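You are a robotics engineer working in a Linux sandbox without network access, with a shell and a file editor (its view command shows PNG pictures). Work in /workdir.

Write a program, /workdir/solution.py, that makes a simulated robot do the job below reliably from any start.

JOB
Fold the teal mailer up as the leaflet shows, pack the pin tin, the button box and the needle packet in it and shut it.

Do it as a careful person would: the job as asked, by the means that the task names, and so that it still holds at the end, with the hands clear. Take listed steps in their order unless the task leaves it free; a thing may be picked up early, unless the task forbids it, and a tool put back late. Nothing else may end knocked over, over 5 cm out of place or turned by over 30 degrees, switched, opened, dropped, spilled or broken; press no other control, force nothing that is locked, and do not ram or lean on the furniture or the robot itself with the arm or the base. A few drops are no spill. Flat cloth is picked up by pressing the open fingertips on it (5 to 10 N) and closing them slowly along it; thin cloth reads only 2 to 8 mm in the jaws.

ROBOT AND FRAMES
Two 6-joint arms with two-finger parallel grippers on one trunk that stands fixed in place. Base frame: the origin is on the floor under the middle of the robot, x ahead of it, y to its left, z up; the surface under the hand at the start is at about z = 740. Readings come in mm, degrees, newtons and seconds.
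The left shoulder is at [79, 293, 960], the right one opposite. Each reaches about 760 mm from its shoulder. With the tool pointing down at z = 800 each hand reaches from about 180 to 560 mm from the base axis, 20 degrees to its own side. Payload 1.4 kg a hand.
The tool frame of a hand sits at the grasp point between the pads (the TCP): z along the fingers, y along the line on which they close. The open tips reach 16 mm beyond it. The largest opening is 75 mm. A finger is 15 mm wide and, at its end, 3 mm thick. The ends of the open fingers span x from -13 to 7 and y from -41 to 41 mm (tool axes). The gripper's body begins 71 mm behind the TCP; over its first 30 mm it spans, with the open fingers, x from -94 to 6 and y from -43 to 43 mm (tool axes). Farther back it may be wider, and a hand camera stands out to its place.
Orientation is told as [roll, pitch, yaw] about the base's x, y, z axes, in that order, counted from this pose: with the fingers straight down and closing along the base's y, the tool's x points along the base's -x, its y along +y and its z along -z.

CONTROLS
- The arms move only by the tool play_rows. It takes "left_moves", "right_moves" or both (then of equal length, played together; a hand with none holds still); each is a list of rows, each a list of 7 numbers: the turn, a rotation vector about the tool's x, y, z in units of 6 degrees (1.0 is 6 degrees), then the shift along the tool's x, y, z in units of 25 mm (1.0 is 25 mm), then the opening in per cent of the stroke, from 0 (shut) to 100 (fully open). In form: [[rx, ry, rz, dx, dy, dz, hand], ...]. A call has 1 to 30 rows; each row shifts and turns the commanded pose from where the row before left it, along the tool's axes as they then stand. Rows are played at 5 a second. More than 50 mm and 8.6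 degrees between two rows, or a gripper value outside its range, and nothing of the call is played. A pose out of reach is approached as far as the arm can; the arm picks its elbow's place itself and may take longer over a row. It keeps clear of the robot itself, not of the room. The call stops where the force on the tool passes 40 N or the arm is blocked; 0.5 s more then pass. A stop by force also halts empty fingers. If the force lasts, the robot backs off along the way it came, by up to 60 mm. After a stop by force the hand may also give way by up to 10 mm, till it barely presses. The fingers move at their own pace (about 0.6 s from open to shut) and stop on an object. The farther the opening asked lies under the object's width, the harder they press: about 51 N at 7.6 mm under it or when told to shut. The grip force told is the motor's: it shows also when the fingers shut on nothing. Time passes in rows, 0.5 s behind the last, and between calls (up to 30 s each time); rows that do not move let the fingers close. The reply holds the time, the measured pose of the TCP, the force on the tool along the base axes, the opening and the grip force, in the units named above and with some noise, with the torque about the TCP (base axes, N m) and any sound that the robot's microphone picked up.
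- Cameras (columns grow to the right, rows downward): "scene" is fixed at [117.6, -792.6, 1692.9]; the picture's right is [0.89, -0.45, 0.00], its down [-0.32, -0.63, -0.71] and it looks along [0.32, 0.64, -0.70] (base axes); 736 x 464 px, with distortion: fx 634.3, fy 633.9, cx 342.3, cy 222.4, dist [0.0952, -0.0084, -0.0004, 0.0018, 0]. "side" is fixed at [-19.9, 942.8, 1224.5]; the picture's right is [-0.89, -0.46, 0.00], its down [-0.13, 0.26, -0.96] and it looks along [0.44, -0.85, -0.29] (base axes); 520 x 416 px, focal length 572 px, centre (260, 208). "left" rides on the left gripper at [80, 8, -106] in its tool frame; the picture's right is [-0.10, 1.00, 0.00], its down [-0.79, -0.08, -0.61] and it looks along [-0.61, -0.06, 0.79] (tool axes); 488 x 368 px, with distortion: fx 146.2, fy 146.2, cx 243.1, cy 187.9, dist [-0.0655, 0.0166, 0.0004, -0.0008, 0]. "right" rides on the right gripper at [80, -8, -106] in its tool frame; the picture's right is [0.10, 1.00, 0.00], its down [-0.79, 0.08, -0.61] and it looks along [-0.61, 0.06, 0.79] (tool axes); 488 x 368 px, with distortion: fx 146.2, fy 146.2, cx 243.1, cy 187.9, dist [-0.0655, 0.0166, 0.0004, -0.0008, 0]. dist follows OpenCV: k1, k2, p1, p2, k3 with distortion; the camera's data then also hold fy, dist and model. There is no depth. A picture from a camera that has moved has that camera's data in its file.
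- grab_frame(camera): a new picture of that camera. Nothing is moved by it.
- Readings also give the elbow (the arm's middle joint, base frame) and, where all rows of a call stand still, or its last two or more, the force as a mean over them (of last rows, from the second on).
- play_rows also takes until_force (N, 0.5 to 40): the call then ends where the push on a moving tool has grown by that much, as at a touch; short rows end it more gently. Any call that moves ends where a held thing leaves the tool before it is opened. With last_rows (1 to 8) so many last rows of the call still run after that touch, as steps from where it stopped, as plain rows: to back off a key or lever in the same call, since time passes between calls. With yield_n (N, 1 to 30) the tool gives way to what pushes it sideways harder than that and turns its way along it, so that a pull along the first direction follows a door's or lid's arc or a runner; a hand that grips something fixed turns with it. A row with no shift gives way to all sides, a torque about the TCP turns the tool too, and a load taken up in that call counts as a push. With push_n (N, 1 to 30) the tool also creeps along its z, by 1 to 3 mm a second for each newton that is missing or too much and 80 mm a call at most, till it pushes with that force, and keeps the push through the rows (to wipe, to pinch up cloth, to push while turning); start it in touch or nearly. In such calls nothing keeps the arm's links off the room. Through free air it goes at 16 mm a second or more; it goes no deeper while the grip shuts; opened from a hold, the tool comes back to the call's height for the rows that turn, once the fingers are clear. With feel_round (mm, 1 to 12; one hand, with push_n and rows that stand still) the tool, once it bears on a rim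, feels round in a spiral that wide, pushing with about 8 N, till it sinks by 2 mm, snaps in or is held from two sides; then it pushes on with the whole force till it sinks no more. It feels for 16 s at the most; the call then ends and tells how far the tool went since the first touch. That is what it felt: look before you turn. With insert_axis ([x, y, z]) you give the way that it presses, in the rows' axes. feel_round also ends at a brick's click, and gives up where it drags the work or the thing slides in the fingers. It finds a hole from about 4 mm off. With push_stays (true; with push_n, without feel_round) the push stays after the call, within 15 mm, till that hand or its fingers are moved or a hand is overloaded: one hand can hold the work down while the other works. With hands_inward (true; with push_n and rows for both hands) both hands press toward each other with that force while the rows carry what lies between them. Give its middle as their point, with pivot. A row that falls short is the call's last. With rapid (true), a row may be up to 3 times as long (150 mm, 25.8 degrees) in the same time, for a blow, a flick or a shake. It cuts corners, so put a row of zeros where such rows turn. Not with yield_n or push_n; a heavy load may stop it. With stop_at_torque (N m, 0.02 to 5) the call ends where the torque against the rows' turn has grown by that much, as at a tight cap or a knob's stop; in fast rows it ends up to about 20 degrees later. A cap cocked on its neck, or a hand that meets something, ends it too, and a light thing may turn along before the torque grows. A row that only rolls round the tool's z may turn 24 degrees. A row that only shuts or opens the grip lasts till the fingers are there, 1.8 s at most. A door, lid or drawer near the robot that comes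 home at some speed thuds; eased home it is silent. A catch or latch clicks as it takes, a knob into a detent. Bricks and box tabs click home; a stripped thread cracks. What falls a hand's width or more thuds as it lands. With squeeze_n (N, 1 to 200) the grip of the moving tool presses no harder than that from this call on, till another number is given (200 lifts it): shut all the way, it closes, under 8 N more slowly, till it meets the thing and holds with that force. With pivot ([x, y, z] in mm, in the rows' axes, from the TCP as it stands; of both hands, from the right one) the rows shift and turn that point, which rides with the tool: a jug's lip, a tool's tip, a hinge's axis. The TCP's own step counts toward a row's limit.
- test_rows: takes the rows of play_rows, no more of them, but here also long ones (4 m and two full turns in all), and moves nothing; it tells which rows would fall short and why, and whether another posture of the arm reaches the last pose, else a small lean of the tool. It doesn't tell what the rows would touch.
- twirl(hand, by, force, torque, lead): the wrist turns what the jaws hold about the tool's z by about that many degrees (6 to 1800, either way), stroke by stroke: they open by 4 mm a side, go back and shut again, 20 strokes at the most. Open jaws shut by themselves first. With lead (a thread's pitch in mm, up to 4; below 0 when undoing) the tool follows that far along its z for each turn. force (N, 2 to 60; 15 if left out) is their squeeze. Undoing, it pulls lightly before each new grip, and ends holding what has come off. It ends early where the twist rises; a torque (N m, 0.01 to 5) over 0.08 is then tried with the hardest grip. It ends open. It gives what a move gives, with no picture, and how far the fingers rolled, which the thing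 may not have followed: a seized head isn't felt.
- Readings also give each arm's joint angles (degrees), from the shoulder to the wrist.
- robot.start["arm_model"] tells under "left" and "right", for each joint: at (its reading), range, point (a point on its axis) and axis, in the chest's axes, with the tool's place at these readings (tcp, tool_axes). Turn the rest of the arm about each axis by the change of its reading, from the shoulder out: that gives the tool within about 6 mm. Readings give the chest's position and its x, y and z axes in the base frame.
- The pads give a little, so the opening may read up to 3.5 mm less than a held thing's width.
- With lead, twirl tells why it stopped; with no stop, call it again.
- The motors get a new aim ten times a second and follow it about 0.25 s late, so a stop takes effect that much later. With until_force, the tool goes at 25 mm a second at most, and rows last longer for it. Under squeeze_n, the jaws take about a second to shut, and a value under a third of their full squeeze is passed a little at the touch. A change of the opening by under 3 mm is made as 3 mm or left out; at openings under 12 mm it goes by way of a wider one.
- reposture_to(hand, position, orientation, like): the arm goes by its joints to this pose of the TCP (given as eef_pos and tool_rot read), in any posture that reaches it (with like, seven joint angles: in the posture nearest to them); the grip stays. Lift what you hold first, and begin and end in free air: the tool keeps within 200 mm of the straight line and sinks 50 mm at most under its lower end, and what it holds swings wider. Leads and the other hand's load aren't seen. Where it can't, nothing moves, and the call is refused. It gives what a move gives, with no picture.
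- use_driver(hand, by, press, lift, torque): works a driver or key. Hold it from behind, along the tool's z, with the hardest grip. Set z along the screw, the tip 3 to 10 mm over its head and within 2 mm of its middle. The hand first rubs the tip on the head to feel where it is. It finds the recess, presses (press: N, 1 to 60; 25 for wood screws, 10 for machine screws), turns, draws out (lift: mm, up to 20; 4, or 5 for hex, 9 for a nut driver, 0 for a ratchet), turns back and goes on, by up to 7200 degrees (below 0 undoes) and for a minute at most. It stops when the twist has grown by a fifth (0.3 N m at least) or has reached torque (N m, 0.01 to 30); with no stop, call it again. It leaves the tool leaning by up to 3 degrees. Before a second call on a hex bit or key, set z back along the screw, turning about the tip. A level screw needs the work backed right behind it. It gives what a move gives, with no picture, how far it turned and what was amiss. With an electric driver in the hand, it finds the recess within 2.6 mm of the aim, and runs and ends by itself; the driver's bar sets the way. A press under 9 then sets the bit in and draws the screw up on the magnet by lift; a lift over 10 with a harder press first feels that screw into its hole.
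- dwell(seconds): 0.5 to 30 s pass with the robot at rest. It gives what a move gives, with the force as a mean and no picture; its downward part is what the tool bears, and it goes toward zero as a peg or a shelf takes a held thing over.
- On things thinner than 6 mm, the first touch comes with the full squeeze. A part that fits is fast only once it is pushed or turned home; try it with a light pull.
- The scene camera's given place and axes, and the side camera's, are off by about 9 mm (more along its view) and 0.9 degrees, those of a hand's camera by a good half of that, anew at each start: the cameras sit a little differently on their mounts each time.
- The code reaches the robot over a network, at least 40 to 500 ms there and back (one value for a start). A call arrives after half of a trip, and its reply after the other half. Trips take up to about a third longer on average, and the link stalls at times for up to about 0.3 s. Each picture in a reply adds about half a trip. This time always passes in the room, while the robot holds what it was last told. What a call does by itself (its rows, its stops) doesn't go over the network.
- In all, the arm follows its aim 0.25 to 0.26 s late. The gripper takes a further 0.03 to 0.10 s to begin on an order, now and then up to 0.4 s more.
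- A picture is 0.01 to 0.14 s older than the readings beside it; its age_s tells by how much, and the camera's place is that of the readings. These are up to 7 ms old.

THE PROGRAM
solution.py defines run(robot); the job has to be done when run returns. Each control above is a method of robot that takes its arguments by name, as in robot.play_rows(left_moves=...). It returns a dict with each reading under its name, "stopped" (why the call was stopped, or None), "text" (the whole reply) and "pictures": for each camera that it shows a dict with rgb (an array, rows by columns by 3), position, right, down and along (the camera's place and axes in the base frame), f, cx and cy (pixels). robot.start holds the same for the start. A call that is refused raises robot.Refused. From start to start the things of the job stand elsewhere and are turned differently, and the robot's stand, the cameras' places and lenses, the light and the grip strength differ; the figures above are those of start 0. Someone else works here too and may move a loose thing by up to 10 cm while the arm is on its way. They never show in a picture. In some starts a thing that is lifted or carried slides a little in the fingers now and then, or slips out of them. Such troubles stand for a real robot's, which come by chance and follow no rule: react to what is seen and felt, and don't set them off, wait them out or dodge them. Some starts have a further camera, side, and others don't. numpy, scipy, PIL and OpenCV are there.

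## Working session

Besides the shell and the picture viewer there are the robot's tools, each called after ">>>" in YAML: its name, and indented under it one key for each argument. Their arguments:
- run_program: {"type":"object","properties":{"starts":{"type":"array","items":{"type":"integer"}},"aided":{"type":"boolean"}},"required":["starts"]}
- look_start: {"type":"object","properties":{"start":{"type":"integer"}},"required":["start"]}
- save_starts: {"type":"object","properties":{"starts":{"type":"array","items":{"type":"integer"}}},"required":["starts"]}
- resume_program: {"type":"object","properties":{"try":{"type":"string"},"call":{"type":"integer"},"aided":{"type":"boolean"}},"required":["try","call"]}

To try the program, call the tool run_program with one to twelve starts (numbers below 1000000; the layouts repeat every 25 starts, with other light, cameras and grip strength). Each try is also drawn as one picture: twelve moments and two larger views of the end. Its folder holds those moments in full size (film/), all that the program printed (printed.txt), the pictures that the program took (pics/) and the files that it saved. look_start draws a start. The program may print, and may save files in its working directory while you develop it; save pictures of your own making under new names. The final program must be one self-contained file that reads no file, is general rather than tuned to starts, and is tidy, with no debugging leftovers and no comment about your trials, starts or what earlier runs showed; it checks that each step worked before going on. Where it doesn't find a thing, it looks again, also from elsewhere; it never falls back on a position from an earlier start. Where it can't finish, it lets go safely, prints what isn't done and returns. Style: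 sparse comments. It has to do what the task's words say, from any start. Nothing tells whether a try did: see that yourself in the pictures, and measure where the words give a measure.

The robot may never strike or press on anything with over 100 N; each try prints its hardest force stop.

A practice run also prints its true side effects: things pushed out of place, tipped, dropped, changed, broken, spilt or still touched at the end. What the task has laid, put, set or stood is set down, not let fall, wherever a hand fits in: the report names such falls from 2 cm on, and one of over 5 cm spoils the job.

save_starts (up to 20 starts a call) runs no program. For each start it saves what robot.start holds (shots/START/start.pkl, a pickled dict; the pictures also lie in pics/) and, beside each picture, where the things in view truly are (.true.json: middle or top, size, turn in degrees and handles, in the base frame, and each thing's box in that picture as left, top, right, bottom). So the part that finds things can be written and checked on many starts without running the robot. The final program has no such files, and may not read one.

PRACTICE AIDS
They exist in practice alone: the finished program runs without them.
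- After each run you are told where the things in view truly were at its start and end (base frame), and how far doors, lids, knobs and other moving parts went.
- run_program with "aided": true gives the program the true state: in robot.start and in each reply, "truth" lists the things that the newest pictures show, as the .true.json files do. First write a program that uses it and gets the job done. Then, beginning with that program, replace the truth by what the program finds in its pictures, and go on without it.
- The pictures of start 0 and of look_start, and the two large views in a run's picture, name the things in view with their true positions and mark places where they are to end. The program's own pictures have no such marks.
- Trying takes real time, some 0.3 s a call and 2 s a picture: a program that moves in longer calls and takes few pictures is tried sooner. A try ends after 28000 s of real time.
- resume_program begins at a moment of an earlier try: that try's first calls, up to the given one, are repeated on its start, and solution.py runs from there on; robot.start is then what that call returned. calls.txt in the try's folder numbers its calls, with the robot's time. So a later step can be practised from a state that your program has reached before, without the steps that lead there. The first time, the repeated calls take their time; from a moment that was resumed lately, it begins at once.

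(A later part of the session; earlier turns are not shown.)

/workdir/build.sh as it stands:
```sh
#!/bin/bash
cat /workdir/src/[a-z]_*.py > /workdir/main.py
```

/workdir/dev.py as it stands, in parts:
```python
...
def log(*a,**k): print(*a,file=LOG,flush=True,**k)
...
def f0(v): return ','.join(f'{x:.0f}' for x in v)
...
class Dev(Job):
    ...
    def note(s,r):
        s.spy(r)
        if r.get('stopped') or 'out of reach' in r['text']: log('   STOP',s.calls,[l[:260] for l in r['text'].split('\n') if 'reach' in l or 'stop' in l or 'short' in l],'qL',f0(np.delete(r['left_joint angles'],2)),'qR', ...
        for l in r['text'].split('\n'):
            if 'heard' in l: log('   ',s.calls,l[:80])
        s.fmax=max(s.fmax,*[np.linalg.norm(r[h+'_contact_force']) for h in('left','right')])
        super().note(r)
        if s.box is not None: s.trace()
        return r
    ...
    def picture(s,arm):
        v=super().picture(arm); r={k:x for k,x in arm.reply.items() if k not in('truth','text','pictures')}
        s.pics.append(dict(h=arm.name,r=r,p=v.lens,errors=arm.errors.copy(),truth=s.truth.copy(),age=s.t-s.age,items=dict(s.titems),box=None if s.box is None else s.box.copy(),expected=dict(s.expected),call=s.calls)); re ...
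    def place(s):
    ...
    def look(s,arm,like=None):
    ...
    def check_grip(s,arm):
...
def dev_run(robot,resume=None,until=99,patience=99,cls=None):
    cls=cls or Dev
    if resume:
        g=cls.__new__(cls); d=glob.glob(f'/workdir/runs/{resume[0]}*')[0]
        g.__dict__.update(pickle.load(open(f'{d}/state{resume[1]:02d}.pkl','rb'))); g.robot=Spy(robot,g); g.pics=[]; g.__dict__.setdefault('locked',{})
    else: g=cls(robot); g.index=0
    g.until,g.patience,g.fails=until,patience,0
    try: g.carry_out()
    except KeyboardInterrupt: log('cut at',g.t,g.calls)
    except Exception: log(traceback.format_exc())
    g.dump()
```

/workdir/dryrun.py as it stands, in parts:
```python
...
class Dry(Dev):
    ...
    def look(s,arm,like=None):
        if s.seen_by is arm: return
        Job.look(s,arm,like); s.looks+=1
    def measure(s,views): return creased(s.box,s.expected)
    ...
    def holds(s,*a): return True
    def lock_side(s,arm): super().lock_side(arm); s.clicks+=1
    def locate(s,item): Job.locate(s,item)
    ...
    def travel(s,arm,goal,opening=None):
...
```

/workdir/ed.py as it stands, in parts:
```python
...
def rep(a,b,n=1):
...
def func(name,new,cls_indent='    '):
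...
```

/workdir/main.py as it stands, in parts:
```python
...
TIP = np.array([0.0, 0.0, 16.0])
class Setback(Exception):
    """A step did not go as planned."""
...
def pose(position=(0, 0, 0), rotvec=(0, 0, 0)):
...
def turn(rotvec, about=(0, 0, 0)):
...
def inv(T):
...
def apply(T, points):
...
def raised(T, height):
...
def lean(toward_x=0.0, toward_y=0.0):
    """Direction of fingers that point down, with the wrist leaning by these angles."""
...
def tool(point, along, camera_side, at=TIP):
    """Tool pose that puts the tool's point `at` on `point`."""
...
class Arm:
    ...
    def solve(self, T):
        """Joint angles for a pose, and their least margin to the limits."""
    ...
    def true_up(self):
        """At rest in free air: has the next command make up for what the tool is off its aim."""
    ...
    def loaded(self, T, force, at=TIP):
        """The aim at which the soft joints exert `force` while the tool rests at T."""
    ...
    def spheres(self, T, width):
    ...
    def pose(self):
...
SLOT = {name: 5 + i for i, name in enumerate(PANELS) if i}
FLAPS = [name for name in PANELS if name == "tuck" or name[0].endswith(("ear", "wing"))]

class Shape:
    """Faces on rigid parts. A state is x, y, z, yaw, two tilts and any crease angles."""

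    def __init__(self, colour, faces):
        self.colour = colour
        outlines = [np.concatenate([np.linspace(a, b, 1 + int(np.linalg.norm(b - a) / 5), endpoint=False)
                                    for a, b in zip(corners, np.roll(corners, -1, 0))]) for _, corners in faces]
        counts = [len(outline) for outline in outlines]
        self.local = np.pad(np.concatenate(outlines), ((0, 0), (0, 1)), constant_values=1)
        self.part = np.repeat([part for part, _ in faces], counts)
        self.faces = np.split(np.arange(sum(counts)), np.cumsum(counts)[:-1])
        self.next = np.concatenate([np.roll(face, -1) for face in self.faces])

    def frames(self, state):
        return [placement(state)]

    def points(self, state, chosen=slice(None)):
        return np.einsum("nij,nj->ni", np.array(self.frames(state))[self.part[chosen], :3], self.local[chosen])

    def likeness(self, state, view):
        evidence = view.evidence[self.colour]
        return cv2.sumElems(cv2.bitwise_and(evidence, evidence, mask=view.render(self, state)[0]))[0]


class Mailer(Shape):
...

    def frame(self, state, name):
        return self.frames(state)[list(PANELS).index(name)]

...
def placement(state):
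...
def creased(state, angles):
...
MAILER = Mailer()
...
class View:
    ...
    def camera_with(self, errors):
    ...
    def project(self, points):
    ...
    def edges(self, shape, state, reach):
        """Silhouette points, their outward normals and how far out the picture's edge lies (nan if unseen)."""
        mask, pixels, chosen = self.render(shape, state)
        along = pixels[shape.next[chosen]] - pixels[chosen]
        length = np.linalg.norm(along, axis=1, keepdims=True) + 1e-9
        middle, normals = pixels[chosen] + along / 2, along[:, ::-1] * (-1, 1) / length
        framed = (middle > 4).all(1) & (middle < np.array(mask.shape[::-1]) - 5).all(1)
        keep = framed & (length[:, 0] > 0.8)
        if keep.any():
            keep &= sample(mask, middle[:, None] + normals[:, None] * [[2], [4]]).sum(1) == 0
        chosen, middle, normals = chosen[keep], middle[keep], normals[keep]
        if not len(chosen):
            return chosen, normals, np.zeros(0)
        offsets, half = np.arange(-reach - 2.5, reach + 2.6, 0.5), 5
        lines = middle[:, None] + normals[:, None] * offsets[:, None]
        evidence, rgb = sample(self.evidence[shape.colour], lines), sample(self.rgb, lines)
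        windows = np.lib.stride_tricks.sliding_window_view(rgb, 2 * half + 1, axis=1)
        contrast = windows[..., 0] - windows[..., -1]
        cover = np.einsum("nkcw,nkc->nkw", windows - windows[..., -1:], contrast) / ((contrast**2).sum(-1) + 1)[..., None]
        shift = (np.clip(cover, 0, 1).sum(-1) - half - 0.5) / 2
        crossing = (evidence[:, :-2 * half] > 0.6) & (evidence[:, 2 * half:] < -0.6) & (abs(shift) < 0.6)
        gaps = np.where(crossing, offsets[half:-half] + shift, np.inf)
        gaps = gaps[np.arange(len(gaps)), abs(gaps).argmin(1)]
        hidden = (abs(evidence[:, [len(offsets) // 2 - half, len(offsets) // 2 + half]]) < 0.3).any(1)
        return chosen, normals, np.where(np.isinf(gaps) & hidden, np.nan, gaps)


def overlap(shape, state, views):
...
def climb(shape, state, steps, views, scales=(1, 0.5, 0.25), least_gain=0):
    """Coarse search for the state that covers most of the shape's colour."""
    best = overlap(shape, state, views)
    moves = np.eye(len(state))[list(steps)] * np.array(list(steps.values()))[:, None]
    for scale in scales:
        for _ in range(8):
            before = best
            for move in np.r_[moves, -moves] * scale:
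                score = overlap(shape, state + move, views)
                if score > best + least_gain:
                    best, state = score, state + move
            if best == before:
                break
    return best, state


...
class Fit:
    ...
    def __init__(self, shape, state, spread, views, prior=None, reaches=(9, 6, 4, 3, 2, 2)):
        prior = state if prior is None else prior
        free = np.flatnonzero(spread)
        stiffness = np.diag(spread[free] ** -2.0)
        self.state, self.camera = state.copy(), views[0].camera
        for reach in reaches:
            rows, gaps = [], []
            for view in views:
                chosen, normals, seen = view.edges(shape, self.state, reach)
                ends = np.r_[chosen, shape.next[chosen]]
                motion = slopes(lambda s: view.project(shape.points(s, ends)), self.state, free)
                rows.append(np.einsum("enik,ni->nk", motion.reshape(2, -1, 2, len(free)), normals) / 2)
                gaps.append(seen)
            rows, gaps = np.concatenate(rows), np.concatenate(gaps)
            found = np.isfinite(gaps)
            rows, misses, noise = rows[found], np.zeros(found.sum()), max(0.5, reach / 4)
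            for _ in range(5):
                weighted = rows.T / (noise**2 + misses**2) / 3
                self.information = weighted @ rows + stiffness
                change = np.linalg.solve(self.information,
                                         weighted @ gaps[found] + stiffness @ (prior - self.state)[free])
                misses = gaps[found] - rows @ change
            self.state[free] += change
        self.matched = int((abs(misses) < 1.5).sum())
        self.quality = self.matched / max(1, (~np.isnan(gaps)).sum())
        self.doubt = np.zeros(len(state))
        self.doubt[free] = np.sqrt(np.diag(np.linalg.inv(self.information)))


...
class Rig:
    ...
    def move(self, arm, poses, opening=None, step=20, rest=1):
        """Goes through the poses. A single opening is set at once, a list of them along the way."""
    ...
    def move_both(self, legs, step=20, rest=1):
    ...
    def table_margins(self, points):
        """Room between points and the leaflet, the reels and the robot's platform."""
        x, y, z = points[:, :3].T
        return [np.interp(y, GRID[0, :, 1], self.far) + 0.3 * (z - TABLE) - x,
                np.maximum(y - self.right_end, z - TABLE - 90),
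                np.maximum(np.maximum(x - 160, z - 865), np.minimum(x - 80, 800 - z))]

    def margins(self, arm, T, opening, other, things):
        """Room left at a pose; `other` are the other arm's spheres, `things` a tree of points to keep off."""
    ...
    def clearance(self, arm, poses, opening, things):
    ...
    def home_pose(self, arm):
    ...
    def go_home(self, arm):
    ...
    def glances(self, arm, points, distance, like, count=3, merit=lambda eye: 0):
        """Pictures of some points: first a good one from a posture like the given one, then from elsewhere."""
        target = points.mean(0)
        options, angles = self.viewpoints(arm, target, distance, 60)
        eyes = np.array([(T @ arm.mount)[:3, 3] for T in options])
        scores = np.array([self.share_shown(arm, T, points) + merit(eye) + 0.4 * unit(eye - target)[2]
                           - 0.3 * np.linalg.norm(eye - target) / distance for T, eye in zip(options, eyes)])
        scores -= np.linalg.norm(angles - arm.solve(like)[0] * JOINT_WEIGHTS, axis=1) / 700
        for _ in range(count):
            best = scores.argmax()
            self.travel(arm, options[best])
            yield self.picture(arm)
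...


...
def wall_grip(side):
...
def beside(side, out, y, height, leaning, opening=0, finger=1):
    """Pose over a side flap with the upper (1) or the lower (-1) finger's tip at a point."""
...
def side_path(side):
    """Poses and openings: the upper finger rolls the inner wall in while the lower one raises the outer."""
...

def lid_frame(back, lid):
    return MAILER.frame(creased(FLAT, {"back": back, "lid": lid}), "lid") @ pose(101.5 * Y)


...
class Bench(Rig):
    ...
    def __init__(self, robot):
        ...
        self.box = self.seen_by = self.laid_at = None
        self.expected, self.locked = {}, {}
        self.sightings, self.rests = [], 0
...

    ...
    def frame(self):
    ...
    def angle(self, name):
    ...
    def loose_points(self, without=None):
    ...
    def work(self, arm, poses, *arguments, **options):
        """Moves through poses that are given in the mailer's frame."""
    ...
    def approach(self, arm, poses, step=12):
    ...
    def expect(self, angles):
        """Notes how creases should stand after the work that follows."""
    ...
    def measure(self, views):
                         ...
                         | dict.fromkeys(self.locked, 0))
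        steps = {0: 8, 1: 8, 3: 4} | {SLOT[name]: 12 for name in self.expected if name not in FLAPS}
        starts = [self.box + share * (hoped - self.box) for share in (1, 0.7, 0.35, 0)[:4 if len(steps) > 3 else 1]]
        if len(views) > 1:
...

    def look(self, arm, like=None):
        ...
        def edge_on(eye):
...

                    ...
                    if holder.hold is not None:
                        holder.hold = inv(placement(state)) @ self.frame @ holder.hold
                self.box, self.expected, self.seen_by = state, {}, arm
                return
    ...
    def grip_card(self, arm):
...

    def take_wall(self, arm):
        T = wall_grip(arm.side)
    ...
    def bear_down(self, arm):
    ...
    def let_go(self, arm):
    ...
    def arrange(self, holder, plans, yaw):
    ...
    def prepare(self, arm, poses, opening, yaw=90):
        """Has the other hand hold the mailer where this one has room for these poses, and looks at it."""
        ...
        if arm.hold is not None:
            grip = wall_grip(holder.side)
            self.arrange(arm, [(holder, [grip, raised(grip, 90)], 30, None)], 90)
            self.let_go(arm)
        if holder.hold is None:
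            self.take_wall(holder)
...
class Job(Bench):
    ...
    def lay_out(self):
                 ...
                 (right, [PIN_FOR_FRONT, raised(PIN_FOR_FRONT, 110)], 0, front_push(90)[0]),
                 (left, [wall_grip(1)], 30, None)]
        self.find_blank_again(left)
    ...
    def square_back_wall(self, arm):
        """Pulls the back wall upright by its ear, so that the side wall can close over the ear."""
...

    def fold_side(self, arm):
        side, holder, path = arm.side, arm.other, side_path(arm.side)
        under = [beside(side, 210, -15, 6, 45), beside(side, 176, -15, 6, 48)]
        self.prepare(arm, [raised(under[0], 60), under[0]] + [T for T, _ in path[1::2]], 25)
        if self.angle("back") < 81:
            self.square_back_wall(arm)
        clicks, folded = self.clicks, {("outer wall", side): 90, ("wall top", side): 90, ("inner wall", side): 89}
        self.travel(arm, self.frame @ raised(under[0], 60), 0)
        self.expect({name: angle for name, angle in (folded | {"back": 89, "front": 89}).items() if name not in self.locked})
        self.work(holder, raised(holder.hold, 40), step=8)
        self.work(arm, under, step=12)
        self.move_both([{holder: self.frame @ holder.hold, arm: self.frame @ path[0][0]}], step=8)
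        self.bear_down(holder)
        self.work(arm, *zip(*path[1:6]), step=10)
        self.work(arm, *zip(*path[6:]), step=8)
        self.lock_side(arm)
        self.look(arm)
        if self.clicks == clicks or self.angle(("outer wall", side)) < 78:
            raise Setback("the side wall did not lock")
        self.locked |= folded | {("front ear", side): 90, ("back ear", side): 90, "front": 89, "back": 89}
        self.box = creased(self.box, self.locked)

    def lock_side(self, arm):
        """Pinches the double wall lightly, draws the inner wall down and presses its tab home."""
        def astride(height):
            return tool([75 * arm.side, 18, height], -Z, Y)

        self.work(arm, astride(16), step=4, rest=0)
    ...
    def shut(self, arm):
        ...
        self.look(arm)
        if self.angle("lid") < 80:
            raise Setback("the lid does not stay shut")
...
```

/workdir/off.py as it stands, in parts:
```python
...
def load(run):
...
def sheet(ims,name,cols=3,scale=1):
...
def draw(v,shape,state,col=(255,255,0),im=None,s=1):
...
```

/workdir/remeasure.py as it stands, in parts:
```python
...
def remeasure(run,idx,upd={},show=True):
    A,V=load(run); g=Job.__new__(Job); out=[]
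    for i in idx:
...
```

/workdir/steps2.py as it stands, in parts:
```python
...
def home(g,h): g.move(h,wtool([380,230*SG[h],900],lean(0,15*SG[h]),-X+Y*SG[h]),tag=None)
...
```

```bash
cd /workdir && cat > tmp/t2.py <<'E'
import sys; sys.path.insert(0,'/workdir')
from off import *
g=Job.__new__(Job); g.__dict__.update(pickle.load(open(glob.glob('/workdir/runs/066_start21')[0]+'/state07.pkl','rb')))
a=g.left; o=g.right.spheres(g.home_pose(g.right),0); L=cKDTree(g.loose_points())
print('far reel plat hous table other things joint')
for h in (90,72,60,30,0): print(h,f0(g.margins(a,g.frame@raised(wall_grip(1),h),30,o,L)),f0(a.solve(g.frame@raised(wall_grip(1),h))[0]))
T=g.frame@raised(wall_grip(1),72); s=a.spheres(T,30); m=g.table_margins(s)[2]-s[:,3]; i=m.argsort()[:3]; print(i,len(s),s[i])
print(f0(g.far[(abs(GRID[0,:,1])<260)][::8]))
E
python3 tmp/t2.py
```

```text
far reel plat hous table other things joint
90 275,426,3,161,135,264,inf,127 58,6,132,7,127,42
72 269,426,3,153,117,266,inf,122 58,9,134,2,127,42
60 266,426,3,148,105,267,inf,118 58,11,136,-1,127,42
30 257,426,3,138,75,269,inf,111 58,16,138,-9,127,42
0 248,426,3,130,45,271,109,107 58,23,139,-17,127,42
[275 274 273] 302 [[181.5  54.  866.9  18. ]
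 [186.9  53.6 870.2   6. ]
 [194.5  52.9 879.4   6. ]]
562,562,562,562,562,566,566,566,566,566,570,570,610,650,770,786,950
```

```bash
cd /workdir && cat > see.py <<'E'
from off import *
# see.py run idx... : picture with the estimate after it (yellow) and the truth (magenta), cropped round the mailer
A,V=load(sys.argv[1]); ims=[]
for i in map(int,sys.argv[2:]):
    v=V[i]; v.camera=v.camera_with(v.info['errors']); t=v.info['truth'].copy(); b=creased(v.info['box'],v.info['expected'])
    im=draw(v,MAILER,b,s=3); px=v.project(MAILER.points(b))*3; c=(px.min(0)+px.max(0))/2; r=min(550,max(200,(px.max(0)-px.min(0)).max()/2+40))
    ims+=[cv2.resize(cv2.getRectSubPix(im,(int(2*r),int(1.6*r)),tuple(np.clip(c,0,[1463,1103]))),(500,400),interpolation=cv2.INTER_AREA)]
    print(i,v.info['h'],f0(apply(inv(placement(v.info['box'])),v.camera[:3,3])))
sheet(ims,'see.png',cols=min(3,len(ims)))
E
python3 see.py 066_start1 36 44 45 46
```

```text
36 left 72,110,254
44 left 62,123,236
45 left 159,-23,239
46 left -35,120,289
```

View /workdir/tmp/see.png

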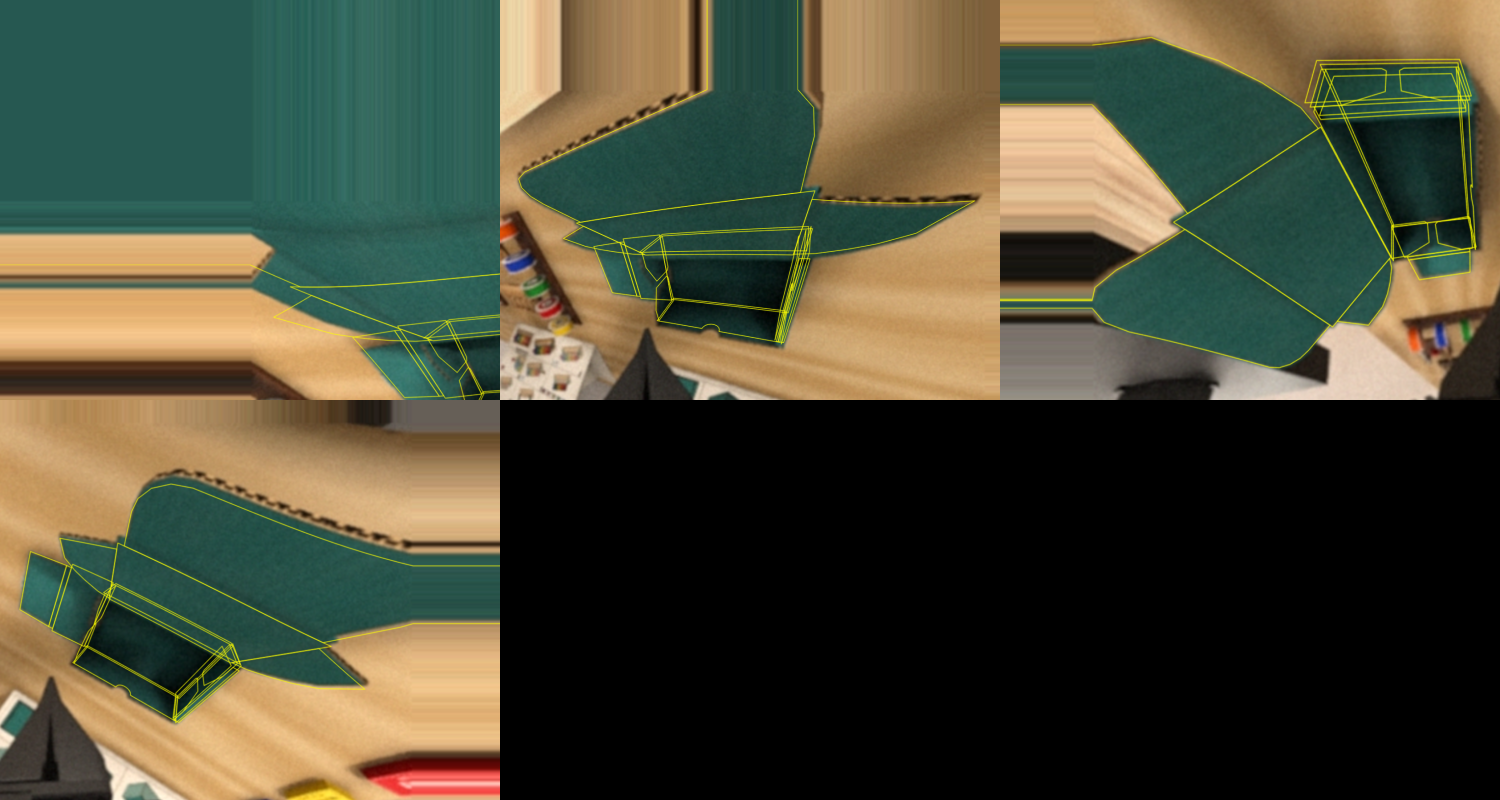

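```bash
cd /workdir && python3 - <<'E'
from ed import *
# bounds
rep("""    def points(self, state, chosen=slice(None)):""","""    def bounded(self, state):
        return state

    def points(self, state, chosen=slice(None)):""")
rep("""    def frame(self, state, name):
""","""    def bounded(self, state):
        return np.r_[state[:6], state[6:].clip(*CREASE_RANGES)]

    def frame(self, state, name):
""")
rep("""

class Shape:""","""
CREASE_RANGES = np.transpose([(-48, 135) if name in FLAPS else (-60, 92) if name == "lid" else (-2, 100) for name in SLOT])


class Shape:""")
rep("""                score = overlap(shape, state + move, views)
                if score > best + least_gain:
                    best, state = score, state + move
""","""                moved = shape.bounded(state + move)
                score = overlap(shape, moved, views)
                if score > best + least_gain:
                    best, state = score, moved
""")
rep("""            self.state[free] += change
""","""            self.state[free] += change
            self.state = shape.bounded(self.state)
""")
rep("""        self.doubt = np.zeros(len(state))
        self.doubt[free] = np.sqrt(np.diag(np.linalg.inv(self.information)))
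""","")
rep("""        keep = framed & (length[:, 0] > 0.8)
""","""        keep = framed & (length[:, 0] > 0.8) & (np.linalg.norm(shape.points(state, chosen) - self.camera[:3, 3], axis=1) > 95)
""")
rep("""        scores -= np.linalg.norm(angles - arm.solve(like)""","""        scores -= (1 - cdist(eyes, points).min(1) / 160).clip(0)
        scores -= np.linalg.norm(angles - arm.solve(like)""")
rep("""{SLOT[name]: 12 for name in self.expected if name not in FLAPS}""",
    """{SLOT[name]: 12 for name in self.expected
                                      if name not in FLAPS and name[0] not in ("wall top", "inner wall")}""")
rep("np.maximum(np.maximum(x - 160, z - 865), np.minimum(x - 80, 800 - z))]","np.maximum(np.maximum(x - 166, z - 868), np.minimum(x - 86, 800 - z))]")
# holder's true place
rep("""                        holder.hold = inv(placement(state)) @ self.frame @ holder.hold
""","""                        shift = apply(inv(placement(state)) @ holder.pose - holder.hold, TIP)
                        holder.hold = pose(shift * [1, 1, 0]) @ holder.hold
""")
# wall grip with a choice of lean
func('wall_grip','''
def wall_grip(side, leaning=50):
    return tool([26 * side, -46.5, 35], lean(leaning * side, 0), side * X)
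''','')
func('take_wall','''
    def take_wall(self, arm, leaning=50):
        """Holds the front wall, leaning out of the other hand's way; if need be, it first makes room for that."""
        T = wall_grip(arm.side, leaning)
        self.go_home(arm.other)
        self.look(arm, T)
        if leaning > 10 and self.clearance(arm, self.frame @ [T, raised(T, 90)], 30, cKDTree(self.loose_points())) < 5:
            self.take_wall(arm, 10)
            self.hand_over(arm, arm)
            self.look(arm, T)
        T = turn(X * (90 - self.angle("front")) / 2, -46.5 * Y) @ T
        self.travel(arm, self.frame @ raised(T, 90), 30)
        self.approach(arm, T)
        self.grip_card(arm)
        arm.hold = T
        self.bear_down(arm)

    def hand_over(self, holder, taker):
        grip = wall_grip(taker.side)
        self.arrange(holder, [(taker, [grip, raised(grip, 90)], 30, None)], 90)
        self.let_go(holder)
''')
rep("""            grip = wall_grip(holder.side)
            self.arrange(arm, [(holder, [grip, raised(grip, 90)], 30, None)], 90)
            self.let_go(arm)
""","""            self.hand_over(arm, holder)
""")
rep("(left, [wall_grip(1)], 30, None)]","(left, [wall_grip(1, 10)], 30, None)]")
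func('fold_side','''
    def fold_side(self, arm):
        side, holder, path = arm.side, arm.other, side_path(arm.side)
        under = [beside(side, 210, -15, 6, 45), beside(side, 176, -15, 6, 48)]
        folded = {("outer wall", side): 90, ("wall top", side): 87, ("inner wall", side): 92}
        clicks = self.clicks_before.setdefault(side, self.clicks)
        if self.clicks == clicks:
            self.prepare(arm, [raised(under[0], 60), under[0]] + [T for T, _ in path[1::2]], 25)
            if self.angle("back") < 81:
                self.square_back_wall(arm)
            self.travel(arm, self.frame @ raised(under[0], 60), 0)
            self.expect(folded | ({} if self.locked else {"back": 88}))
            self.work(holder, raised(holder.hold, 30 if self.locked else 40), step=8)
            self.work(arm, under, step=12)
            self.move_both([{holder: self.frame @ holder.hold, arm: self.frame @ path[0][0]}], step=8)
            self.check_grip(holder)
            self.bear_down(holder)
            self.work(arm, *zip(*path[1:6]), step=10)
            self.work(arm, *zip(*path[6:]), step=8)
            self.lock_side(arm, clicks)
        self.look(arm)
        if self.clicks == clicks or self.angle(("outer wall", side)) < 75:
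            self.clicks_before[side] = self.clicks
            raise Setback("the side wall did not lock")
        self.locked |= folded | {("front ear", side): 90, ("back ear", side): 90, "front": 89, "back": 89}
        self.box = creased(self.box, self.locked)
''')
func('lock_side','''
    def lock_side(self, arm, clicks):
        """Pinches the double wall lightly, draws the inner wall down and presses on it till its tab clicks home."""
        def astride(height):
            return tool([75 * arm.side, 18, height], -Z, Y)

        self.work(arm, astride(16), step=4, rest=0)
        self.work(arm, 4 * [astride(16)], [22, 17, 13, 9], rest=3)
        self.work(arm, astride(8), step=3)
        middle = abs(apply(inv(self.frame) @ arm.pose, TIP)[0])
        self.work(arm, astride(12), 25, rest=3)
        self.work(arm, astride(82))
        for inward in (4, 7, 1):
            top = tool([(middle - inward) * arm.side, 12, 57], -Z, Y)
            self.work(arm, raised(top, 20), 0, rest=3)
            arm.true_up()
            self.approach(arm, raised(top, 7))
            self.move(arm, arm.loaded(self.frame @ top, -14 * Z), step=4)
            self.work(arm, [top, raised(top, 20)], step=10, rest=0)
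            if self.clicks > clicks:
                break
        self.work(arm, raised(top, 70))
''')
rep("self.expected, self.locked = {}, {}","self.expected, self.locked, self.clicks_before = {}, {}, {}")
rep("""        if self.angle("lid") < 80:""","""        if self.angle("lid") < 75:""")
s=open('dryrun.py').read().replace("def lock_side(s,arm): super().lock_side(arm); s.clicks+=1","def lock_side(s,arm,c): s.clicks+=1; super().lock_side(arm,c)"); open('dryrun.py','w').write(s)
s=open('dev.py').read().replace("g.__dict__.setdefault('locked',{})","g.__dict__.setdefault('clicks_before',{})")
s=s.replace("""        if r.get('stopped') or 'out of reach' in r['text']:""","""        if 'left the tool' in (r.get('stopped') or ''): log('  left',s.calls)
        elif r.get('stopped') or 'out of reach' in r['text']:""")
open('dev.py','w').write(s)
s=open('see.py').read().replace("px=v.project(MAILER.points(b))*3;","px=(v.project(MAILER.points(b))*3).clip(0,[1463,1103]);"); open('see.py','w').write(s)
E
./build.sh; python3 remeasure.py 066_start1 36 44 45 46 "(44,45)"; python3 remeasure.py 066_start8 35; python3 remeasure.py 066_start9 39 42 61;  python3 see.py 066_start9 60 61; ./dr 21 8
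```

```text
60 left 122,32,297
61 left 181,-3,277
== start 21
fold the back wall Traceback (most recent call last):
 File "/workdir/dryrun.py", line 45, in go
 File "/workdir/main.py", line 1461, in fold_back_wall
 raise Setback("the blank has been moved")
main.Setback: the blank has been moved
== start 8
fold the back wall Traceback (most recent call last):
 File "/workdir/dryrun.py", line 45, in go
 File "/workdir/main.py", line 1461, in fold_back_wall
 raise Setback("the blank has been moved")
main.Setback: the blank has been movedTraceback (most recent call last):
  File "/workdir/remeasure.py", line 11, in <module>
    if __name__=='__main__': remeasure(sys.argv[1],[eval(a) for a in sys.argv[2:]])
                             ~~~~~~~~~^^^^^^^^^^^^^^^^^^^^^^^^^^^^^^^^^^^^^^^^^^^^^
  File "/workdir/remeasure.py", line 7, in remeasure
    v=V[ii[0]]; g.box=v.info['box'].copy(); g.expected=v.info['expected']|upd; t0=time.time(); s=g.measure([V[j] for j in ii]); t=V[ii[-1]].info['truth']
                                                                                                 ~~~~~~~~~^^^^^^^^^^^^^^^^^^^^
  File "/workdir/main.py", line 1100, in measure
    | dict.fromkeys(self.locked, 0))
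                    ^^^^^^^^^^^
AttributeError: 'Job' object has no attribute 'locked'
Traceback (most recent call last):
  File "/workdir/remeasure.py", line 11, in <module>
    if __name__=='__main__': remeasure(sys.argv[1],[eval(a) for a in sys.argv[2:]])
                             ~~~~~~~~~^^^^^^^^^^^^^^^^^^^^^^^^^^^^^^^^^^^^^^^^^^^^^
  File "/workdir/remeasure.py", line 7, in remeasure
    v=V[ii[0]]; g.box=v.info['box'].copy(); g.expected=v.info['expected']|upd; t0=time.time(); s=g.measure([V[j] for j in ii]); t=V[ii[-1]].info['truth']
                                                                                                 ~~~~~~~~~^^^^^^^^^^^^^^^^^^^^
  File "/workdir/main.py", line 1100, in measure
    | dict.fromkeys(self.locked, 0))
                    ^^^^^^^^^^^
AttributeError: 'Job' object has no attribute 'locked'
Traceback (most recent call last):
  File "/workdir/remeasure.py", line 11, in <module>
    if __name__=='__main__': remeasure(sys.argv[1],[eval(a) for a in sys.argv[2:]])
                             ~~~~~~~~~^^^^^^^^^^^^^^^^^^^^^^^^^^^^^^^^^^^^^^^^^^^^^
  File "/workdir/remeasure.py", line 7, in remeasure
    v=V[ii[0]]; g.box=v.info['box'].copy(); g.expected=v.info['expected']|upd; t0=time.time(); s=g.measure([V[j] for j in ii]); t=V[ii[-1]].info['truth']
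                                                                                                 ~~~~~~~~~^^^^^^^^^^^^^^^^^^^^
  File "/workdir/main.py", line 1100, in measure
    | dict.fromkeys(self.locked, 0))
                    ^^^^^^^^^^^
AttributeError: 'Job' object has no attribute 'locked'
```

View /workdir/tmp/see.png

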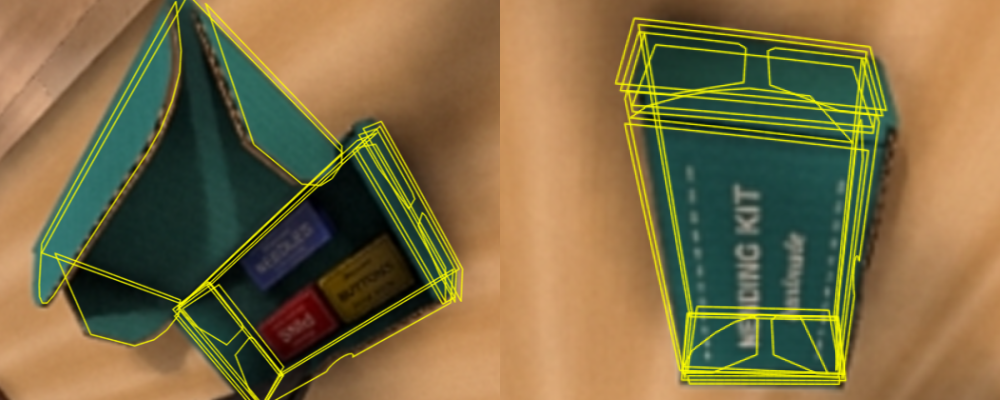

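```bash
cd /workdir && python3 - <<'E'
s=open('dryrun.py').read().replace("Job.look(s,arm,like); s.looks+=1","h=[a.hold for a in s.arms]; Job.look(s,arm,like); s.looks+=1; s.left.hold,s.right.hold=h"); open('dryrun.py','w').write(s)
s=open('remeasure.py').read().replace("g=Job.__new__(Job); out=[]","g=Job.__new__(Job); out=[]").replace("g.box=v.info['box'].copy();","g.box=v.info['box'].copy(); g.locked=v.info.get('locked',{});"); open('remeasure.py','w').write(s)
s=open('dev.py').read().replace("expected=dict(s.expected),","expected=dict(s.expected),locked=dict(s.locked),"); open('dev.py','w').write(s)
E
python3 remeasure.py 066_start1 36 44 45 46 "(44,45)"; python3 remeasure.py 066_start8 35; python3 remeasure.py 066_start9 39 42 61; ./dr 21 8
```

```text
36 l err [-0.7 -2.4 -0. ] front 84/88 back 79/80 lid -36/-37? owal+ 90/90 wtop+ 41/74 iwal+ 44/105 1.1s
44 l err [ 0.2 -2.5 -0.9] back 85/88 lid -32/-38 0.1s
45 l err [-0.9 -3.6 -0.5] back 86/88 lid -35/-38 0.1s
46 l err [-2.6 -4.2 -1. ] back 86/88 lid -35/-38 0.1s
(44, 45) l err [ 0.  -3.3 -0.8] back 84/88 lid -31/-38 4.0s
35 l err [0.4 0.5 0.3] front 82/86 back 78/80 lid -36/-38? owal+ 89/90 wtop+ 30/76 iwal+ 51/103 1.3s
39 l err [ 0.6 -0.2  0.4] front 81/88 back 86/88 lid -32/-40 owal+ 87/90? wtop+ 100/85? iwal+ 89/94 1.0s
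42 r err [1.2 1.2 0.5] back 87/89 lid -37/-40? owal- 88/90? wtop- 69/89 iwal- 59/90 0.7s
61 l err [ 0.2 -2.1 -0. ] back 90/91? lid 80/91 tuck 88/89 1.1s
== start 21
roll and lock the left side 68s cpu 6 looks3 l~joint=-17 l:joint=-33
total 966.0000000000477
== start 8
fold the back wall 88s cpu 5 looks4 l:table=-5 r:reel=-1
roll and lock the right side 75s cpu 6 looks3 r:joint=-31 r~joint=-16
total 909.6000000000402
```

```bash
cd /workdir && python3 - <<'E'
from ed import *
func('lock_side','''
    def lock_side(self, arm, clicks):
        """Pinches the double wall lightly, draws the inner wall down and presses on it till its tab clicks home."""
        side = arm.side
        self.work(arm, astride(side, 16), step=4, rest=0)
        self.work(arm, 4 * [astride(side, 16)], [22, 17, 13, 9], rest=3)
        self.work(arm, astride(side, 8), step=3)
        middle = abs(apply(inv(self.frame) @ arm.pose, TIP)[0])
        self.work(arm, astride(side, 12), 25, rest=3)
        self.work(arm, astride(side, 80))
        for inward in (4, 7, 1):
            top = astride(side, 57, middle - inward)
            self.work(arm, raised(top, 23), 0, rest=3)
            arm.true_up()
            self.approach(arm, raised(top, 7))
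            self.move(arm, arm.loaded(self.frame @ top, -14 * Z), step=4)
            self.work(arm, [top, raised(top, 23)], step=10, rest=0)
            if self.clicks > clicks:
                break
''')
rep("""def lid_frame(""","""def astride(side, height, out=75):
    return tool([out * side, 18, height], -Z, Y)


def lid_frame(""")
rep("[raised(under[0], 60), under[0]] + [T","[raised(under[0], 60), under[0], astride(side, 80)] + [T")
E
./dr 21 8; ./sol "patience=2"
```

```text
== start 21
total 961.8000000000472
== start 8
fold the back wall 88s cpu 5 looks4 l:table=-5 r:reel=-1
total 907.8000000000399
```

>>> run_program:
  starts: [3,5,14,46]
  aided: true

```text
start 3: the program ran to its end; ended at 1086 s after 451 calls; force stops 0; side effects: parcel front is still touched; picture: runs/067_start3/film.png
truly, at the start (base frame, mm): teal mailer middle [472.0, -202.0, 741.0], turned -96.0 degrees; pin tin middle [504.0, 121.0, 748.0], turned 51.0 degrees; teal mailer inside top [476.0, -202.0, 743.0], turned -96.0 degrees; button box middle [616.0, 132.0, 748.0], turned 97.0 degrees; needle packet middle [578.0, -14.0, 748.0], turned -1.0 degrees; teal mailer front wall middle [399.0, -194.0, 741.0], turned to 0.0 degrees (shut 90.0, open 0.0); teal mailer right front ear middle [390.0, -289.0, 741.0], turned to -0.0 degrees (shut 90.0, open 0.0); teal mailer left front ear middle [410.0, -100.0, 741.0], turned to -0.0 degrees (shut 90.0, open 0.0); teal mailer right outer wall middle [461.0, -307.0, 741.0], turned to -0.0 degrees (shut 90.0, open 0.0); teal mailer right wall top middle [458.0, -338.0, 741.0], turned to -0.0 degrees (shut 90.0, open 0.0); teal mailer left outer wall middle [483.0, -97.0, 741.0], turned to -0.0 degrees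 (shut 90.0, open 0.0); teal mailer right inner wall middle [455.0, -368.0, 741.0], turned to -0.0 degrees (shut 90.0, open 0.0); teal mailer back wall middle [546.0, -210.0, 741.0], turned to -0.0 degrees (shut 90.0, open 0.0); teal mailer left wall top middle [487.0, -66.0, 741.0], turned to -0.0 degrees (shut 90.0, open 0.0); teal mailer right back ear middle [534.0, -304.0, 741.0], turned to 0.0 degrees (shut 90.0, open 0.0); teal mailer left inner wall middle [490.0, -36.0, 741.0], turned to -0.0 degrees (shut 90.0, open 0.0)
truly, at the end (base frame, mm): teal mailer middle [420.0, -60.0, 742.0], turned 107.0 degrees; pin tin middle [446.0, -80.0, 751.0], turned 107.0 degrees; teal mailer inside top [417.0, -61.0, 743.0], turned 107.0 degrees; button box middle [430.0, -24.0, 751.0], turned 107.0 degrees; needle packet middle [396.0, -65.0, 751.0], turned -77.0 degrees; teal mailer front wall middle [465.0, -46.0, 769.0], turned to 90.0 degrees (shut 90.0, open 0.0); teal mailer left front ear middle [468.0, -123.0, 767.0], turned to 89.4 degrees (shut 90.0, open 0.0); teal mailer left inner wall middle [442.0, -128.0, 769.0], turned to 85.4 degrees (shut 90.0, open 0.0); teal mailer left wall top middle [443.0, -131.0, 796.0], turned to 93.9 degrees (shut 90.0, open 0.0); teal mailer left outer wall middle [444.0, -135.0, 769.0], turned to 89.5 degrees (shut 90.0, open 0.0); teal mailer left back ear middle [418.0, -139.0, 767.0], turned to 89.4 degrees (shut 90.0, open 0.0); teal mailer tuck flap middle [330.0, -88.0, 878.0], turned to 86.2 degrees (shut 90.0, open 0.0); teal mailer back wall middle [376.0, -74.0, 769.0], turned to 89.9 degrees (shut 90.0, open 0.0); teal mailer right front ear middle [423.0, 20.0, 767.0], turned to 89.4 degrees (shut 90.0,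 open 0.0); teal mailer right lid wing middle [339.0, -16.0, 842.0], turned to 94.1 degrees (shut 90.0, open 0.0); teal mailer right inner wall middle [399.0, 9.0, 771.0], turned to 95.5 degrees (shut 90.0, open 0.0)
truly, parts that move: teal mailer front wall turns from 90 (shut) to 0 (open) degrees: 0 at the start, 0 to 142.4 on the way, 90 at the end; teal mailer right front ear turns from 90 (shut) to 0 (open) degrees: -0 at the start, -17.2 to 152.7 on the way, 89.4 at the end; teal mailer left front ear turns from 90 (shut) to 0 (open) degrees: -0 at the start, -17.2 to 153.6 on the way, 89.4 at the end; teal mailer right outer wall turns from 90 (shut) to 0 (open) degrees: -0 at the start, -0 to 90.6 on the way, 89.5 at the end; teal mailer right wall top turns from 90 (shut) to 0 (open) degrees: -0 at the start, -0 to 84.2 on the way, 83.7 at the end; teal mailer left outer wall turns from 90 (shut) to 0 (open) degrees: -0 at the start, -0 to 90.5 on the way, 89.5 at the end; teal mailer right inner wall turns from 90 (shut) to 0 (open) degrees: -0 at the start, -0 to 110.1 on the way, 95.5 at the end; teal mailer back wall turns from 90 (shut) to 0 (open) degrees: -0 at the start, -0.1 to 149.5 on the way, 89.9 at the end

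start 5: the program ran to its end; ended at 1216 s after 488 calls; force stops 0; side effects: none; picture: runs/067_start5/film.png
truly, at the start (base frame, mm): teal mailer middle [399.0, -184.0, 741.0], turned -25.0 degrees; pin tin middle [296.0, 61.0, 748.0], turned -51.0 degrees; teal mailer inside top [400.0, -180.0, 743.0], turned -25.0 degrees; button box middle [286.0, -37.0, 748.0], turned -134.0 degrees; needle packet middle [382.0, 109.0, 748.0], turned 174.0 degrees; teal mailer left front ear middle [282.0, -208.0, 741.0], turned to -0.0 degrees (shut 90.0, open 0.0); teal mailer left outer wall middle [303.0, -138.0, 741.0], turned to -0.0 degrees (shut 90.0, open 0.0); teal mailer front wall middle [367.0, -250.0, 741.0], turned to 0.0 degrees (shut 90.0, open 0.0); teal mailer left wall top middle [275.0, -125.0, 741.0], turned to -0.0 degrees (shut 90.0, open 0.0); teal mailer left back ear middle [344.0, -77.0, 741.0], turned to 0.0 degrees (shut 90.0, open 0.0); teal mailer back wall middle [430.0, -117.0, 741.0], turned to -0.0 degrees (shut 90.0, open 0.0); teal mailer left inner wall middle [248.0, -112.0, 741.0], turned to -0.0 degrees (shut 90.0, open 0.0); teal mailer right front ear middle [453.0, -290.0, 741.0], turned to -0.0 degrees (shut 90.0, open 0.0); teal mailer right outer wall middle [494.0, -229.0, 741.0], turned to -0.0 degrees (shut 90.0, open 0.0); teal mailer right back ear middle [515.0, -159.0, 741.0], turned to 0.0 degrees (shut 90.0, open 0.0); teal mailer left lid wing middle [383.0, -14.0, 741.0], turned to 0.0 degrees (shut 90.0, open 0.0)
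truly, at the end (base frame, mm): teal mailer middle [382.0, -62.0, 741.0], turned 106.0 degrees; pin tin middle [410.0, -83.0, 751.0], turned -73.0 degrees; teal mailer inside top [378.0, -63.0, 743.0], turned 106.0 degrees; button box middle [395.0, -25.0, 751.0], turned -75.0 degrees; needle packet middle [358.0, -68.0, 751.0], turned 106.0 degrees; ribbon reel middle [358.0, -545.0, 778.0], turned 0.0 degrees; ribbon reel middle [304.0, -545.0, 778.0], turned 0.0 degrees; teal mailer right wall top middle [362.0, 10.0, 796.0], turned to 93.8 degrees (shut 90.0, open 0.0); ribbon reel middle [412.0, -545.0, 778.0], turned 0.0 degrees; teal mailer right outer wall middle [361.0, 13.0, 769.0], turned to 89.5 degrees (shut 90.0, open 0.0); teal mailer right front ear middle [387.0, 17.0, 768.0], turned to 89.4 degrees (shut 90.0, open 0.0); teal mailer right inner wall middle [363.0, 6.0, 769.0], turned to 85.4 degrees (shut 90.0, open 0.0); teal mailer right lid wing middle [363.0, 1.0, 775.0], turned to 93.3 degrees (shut 90.0, open 0.0); teal mailer right back ear middle [337.0, 3.0, 767.0], turned to 89.4 degrees (shut 90.0, open 0.0); ribbon reel middle [466.0, -545.0, 778.0], turned 0.0 degrees; reel holder middle [412.0, -545.0, 747.0], turned 0.0 degrees
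truly, parts that move: teal mailer left front ear turns from 90 (shut) to 0 (open) degrees: -0 at the start, -28.1 to 156.4 on the way, 89.4 at the end; teal mailer left outer wall turns from 90 (shut) to 0 (open) degrees: -0 at the start, -0.2 to 90.5 on the way, 89.5 at the end; teal mailer front wall turns from 90 (shut) to 0 (open) degrees: 0 at the start, 0 to 146.9 on the way, 89.1 at the end; teal mailer left wall top turns from 90 (shut) to 0 (open) degrees: -0 at the start, -0.2 to 99.1 on the way, 93.9 at the end; teal mailer left back ear turns from 90 (shut) to 0 (open) degrees: 0 at the start, -50.8 to 149 on the way, 89.4 at the end; teal mailer back wall turns from 90 (shut) to 0 (open) degrees: -0 at the start, -0.1 to 152.5 on the way, 91.3 at the end; teal mailer left inner wall turns from 90 (shut) to 0 (open) degrees: -0 at the start, -0 to 108.5 on the way, 85.3 at the end; teal mailer right front ear turns from 90 (shut) to 0 (open) degrees: -0 at the start, -28.1 to 152.6 on the way, 89.4 at the end

start 14: the program ran to its end; ended at 409 s after 180 calls; force stops 3, the hardest at 40 N; side effects: parcel is still touched; parcel lid is still touched; parcel flap is still touched; picture: runs/067_start14/film.png
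truly, at the start (base frame, mm): teal mailer middle [503.0, -92.0, 741.0], turned 42.0 degrees; pin tin middle [672.0, 245.0, 748.0], turned 175.0 degrees; teal mailer inside top [500.0, -89.0, 743.0], turned 42.0 degrees; button box middle [467.0, 155.0, 748.0], turned 175.0 degrees; needle packet middle [606.0, 157.0, 748.0], turned -99.0 degrees; teal mailer tuck flap middle [360.0, 68.0, 741.0], turned to -0.0 degrees (shut 90.0, open 0.0); teal mailer left lid wing middle [341.0, -41.0, 741.0], turned to 0.0 degrees (shut 90.0, open 0.0); teal mailer left back ear middle [384.0, -101.0, 741.0], turned to 0.0 degrees (shut 90.0, open 0.0); teal mailer right lid wing middle [470.0, 75.0, 741.0], turned to 0.0 degrees (shut 90.0, open 0.0); teal mailer lid middle [405.0, 17.0, 741.0], turned to -0.0 degrees (shut 90.0, open 0.0); teal mailer left inner wall middle [378.0, -203.0, 741.0], turned to -0.0 degrees (shut 90.0, open 0.0); teal mailer left wall top middle [401.0, -183.0, 741.0], turned to -0.0 degrees (shut 90.0, open 0.0); teal mailer left outer wall middle [424.0, -163.0, 741.0], turned to -0.0 degrees (shut 90.0, open 0.0); teal mailer back wall middle [453.0, -37.0, 741.0], turned to -0.0 degrees (shut 90.0, open 0.0); teal mailer right back ear middle [525.0, 25.0, 741.0], turned to 0.0 degrees (shut 90.0, open 0.0); teal mailer left front ear middle [480.0, -210.0, 741.0], turned to -0.0 degrees (shut 90.0, open 0.0)
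truly, at the end (base frame, mm): teal mailer middle [436.0, 34.0, 742.0], turned 169.0 degrees; pin tin middle [589.0, 236.0, 748.0], turned -179.0 degrees; teal mailer inside top [435.0, 30.0, 743.0], turned 169.0 degrees; button box middle [462.0, 236.0, 748.0], turned -180.0 degrees; needle packet middle [385.0, 237.0, 748.0], turned -179.0 degrees; teal mailer tuck flap middle [399.0, -166.0, 794.0], turned to 0.6 degrees (shut 90.0, open 0.0); teal mailer lid middle [410.0, -106.0, 765.0], turned to 21.2 degrees (shut 90.0, open 0.0); teal mailer front wall middle [450.0, 106.0, 742.0], turned to 0.5 degrees (shut 90.0, open 0.0); teal mailer left lid wing middle [495.0, -121.0, 765.0], turned to 0.2 degrees (shut 90.0, open 0.0); teal mailer right lid wing middle [325.0, -89.0, 765.0], turned to 0.3 degrees (shut 90.0, open 0.0); teal mailer left front ear middle [543.0, 88.0, 742.0], turned to 0.6 degrees (shut 90.0, open 0.0); teal mailer right front ear middle [356.0, 123.0, 742.0], turned to 0.5 degrees (shut 90.0, open 0.0); teal mailer back wall middle [423.0, -39.0, 743.0], turned to 4.4 degrees (shut 90.0, open 0.0); teal mailer left outer wall middle [540.0, 15.0, 742.0], turned to 0.5 degrees (shut 90.0, open 0.0); teal mailer right outer wall middle [332.0, 54.0, 742.0], turned to 0.5 degrees (shut 90.0, open 0.0); teal mailer left wall top middle [571.0, 9.0, 742.0], turned to -0.4 degrees (shut 90.0, open 0.0)
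truly, parts that move: teal mailer tuck flap turns from 90 (shut) to 0 (open) degrees: -0 at the start, -0 to 5.6 on the way, 0.6 at the end; teal mailer left lid wing turns from 90 (shut) to 0 (open) degrees: 0 at the start, -0.3 to 0.5 on the way, 0.2 at the end; teal mailer left back ear turns from 90 (shut) to 0 (open) degrees: 0 at the start, 0 to 0.5 on the way, 0.5 at the end; teal mailer right lid wing turns from 90 (shut) to 0 (open) degrees: 0 at the start, 0 to 0.3 on the way, 0.3 at the end; teal mailer lid turns from 90 (shut) to 0 (open) degrees: -0 at the start, -0.1 to 32.8 on the way, 21.2 at the end; teal mailer left inner wall turns from 90 (shut) to 0 (open) degrees: -0 at the start, -0 to 0.7 on the way, 0.5 at the end; teal mailer left wall top turns from 90 (shut) to 0 (open) degrees: -0 at the start, -0.6 to -0 on the way, -0.4 at the end; teal mailer left outer wall turns from 90 (shut) to 0 (open) degrees: -0 at the start, -0.1 to 0.5 on the way, 0.5 at the end

start 46: the program ran to its end; ended at 1030 s after 398 calls; force stops 0; side effects: parcel front is still touched; picture: runs/067_start46/film.png
truly, at the start (base frame, mm): teal mailer middle [273.0, -124.0, 741.0], turned -98.0 degrees; pin tin middle [339.0, 127.0, 748.0], turned 3.0 degrees; teal mailer inside top [277.0, -124.0, 743.0], turned -98.0 degrees; button box middle [434.0, 53.0, 748.0], turned -173.0 degrees; needle packet middle [441.0, 133.0, 748.0], turned -112.0 degrees; teal mailer back wall middle [346.0, -134.0, 741.0], turned to -0.0 degrees (shut 90.0, open 0.0); teal mailer left inner wall middle [297.0, 41.0, 741.0], turned to -0.0 degrees (shut 90.0, open 0.0); teal mailer lid middle [418.0, -145.0, 741.0], turned to -0.0 degrees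 (shut 90.0, open 0.0); teal mailer right back ear middle [331.0, -228.0, 741.0], turned to 0.0 degrees (shut 90.0, open 0.0); teal mailer left wall top middle [293.0, 12.0, 741.0], turned to -0.0 degrees (shut 90.0, open 0.0); teal mailer right lid wing middle [406.0, -231.0, 741.0], turned to 0.0 degrees (shut 90.0, open 0.0); teal mailer left outer wall middle [288.0, -19.0, 741.0], turned to -0.0 degrees (shut 90.0, open 0.0); teal mailer left back ear middle [358.0, -40.0, 741.0], turned to 0.0 degrees (shut 90.0, open 0.0); teal mailer left lid wing middle [430.0, -59.0, 741.0], turned to 0.0 degrees (shut 90.0, open 0.0); teal mailer tuck flap middle [486.0, -155.0, 741.0], turned to -0.0 degrees (shut 90.0, open 0.0); teal mailer right outer wall middle [258.0, -229.0, 741.0], turned to -0.0 degrees (shut 90.0, open 0.0)
truly, at the end (base frame, mm): teal mailer middle [372.0, -147.0, 742.0], turned 90.0 degrees; pin tin middle [330.0, 187.0, 748.0], turned 0.0 degrees; teal mailer inside top [368.0, -147.0, 743.0], turned 90.0 degrees; button box middle [491.0, 188.0, 748.0], turned -180.0 degrees; needle packet middle [414.0, 187.0, 748.0], turned 0.0 degrees; teal mailer front wall middle [420.0, -147.0, 769.0], turned to 86.7 degrees (shut 90.0, open 0.0); teal mailer left front ear middle [400.0, -222.0, 769.0], turned to 89.7 degrees (shut 90.0, open 0.0); teal mailer left back ear middle [343.0, -222.0, 769.0], turned to 91.0 degrees (shut 90.0, open 0.0); teal mailer left outer wall middle [372.0, -253.0, 742.0], turned to 0.6 degrees (shut 90.0, open 0.0); teal mailer back wall middle [323.0, -147.0, 769.0], turned to 85.0 degrees (shut 90.0, open 0.0); teal mailer right front ear middle [400.0, -74.0, 769.0], turned to 94.8 degrees (shut 90.0, open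 0.0); teal mailer left wall top middle [372.0, -284.0, 742.0], turned to 0.1 degrees (shut 90.0, open 0.0); teal mailer right back ear middle [343.0, -72.0, 769.0], turned to 90.2 degrees (shut 90.0, open 0.0); teal mailer left inner wall middle [373.0, -314.0, 742.0], turned to -0.0 degrees (shut 90.0, open 0.0); teal mailer lid middle [290.0, -147.0, 829.0], turned to -38.1 degrees (shut 90.0, open 0.0); teal mailer left lid wing middle [290.0, -234.0, 829.0], turned to 0.1 degrees (shut 90.0, open 0.0)
truly, parts that move: teal mailer back wall turns from 90 (shut) to 0 (open) degrees: -0 at the start, -0.1 to 149.3 on the way, 85 at the end; teal mailer left inner wall turns from 90 (shut) to 0 (open) degrees: -0 at the start, -0 to 0.1 on the way, -0 at the end; teal mailer lid turns from 90 (shut) to 0 (open) degrees: -0 at the start, -73.8 to 38.6 on the way, -38.1 at the end; teal mailer right back ear turns from 90 (shut) to 0 (open) degrees: 0 at the start, -38.6 to 150.4 on the way, 90.2 at the end; teal mailer left wall top turns from 90 (shut) to 0 (open) degrees: -0 at the start, -0.1 to 0.8 on the way, 0.1 at the end; teal mailer right lid wing turns from 90 (shut) to 0 (open) degrees: 0 at the start, 0 to 0.2 on the way, 0.1 at the end; teal mailer left outer wall turns from 90 (shut) to 0 (open) degrees: -0 at the start, -0.1 to 0.7 on the way, 0.6 at the end; teal mailer left back ear turns from 90 (shut) to 0 (open) degrees: 0 at the start, -38.6 to 154.2 on the way, 91 at the end
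```

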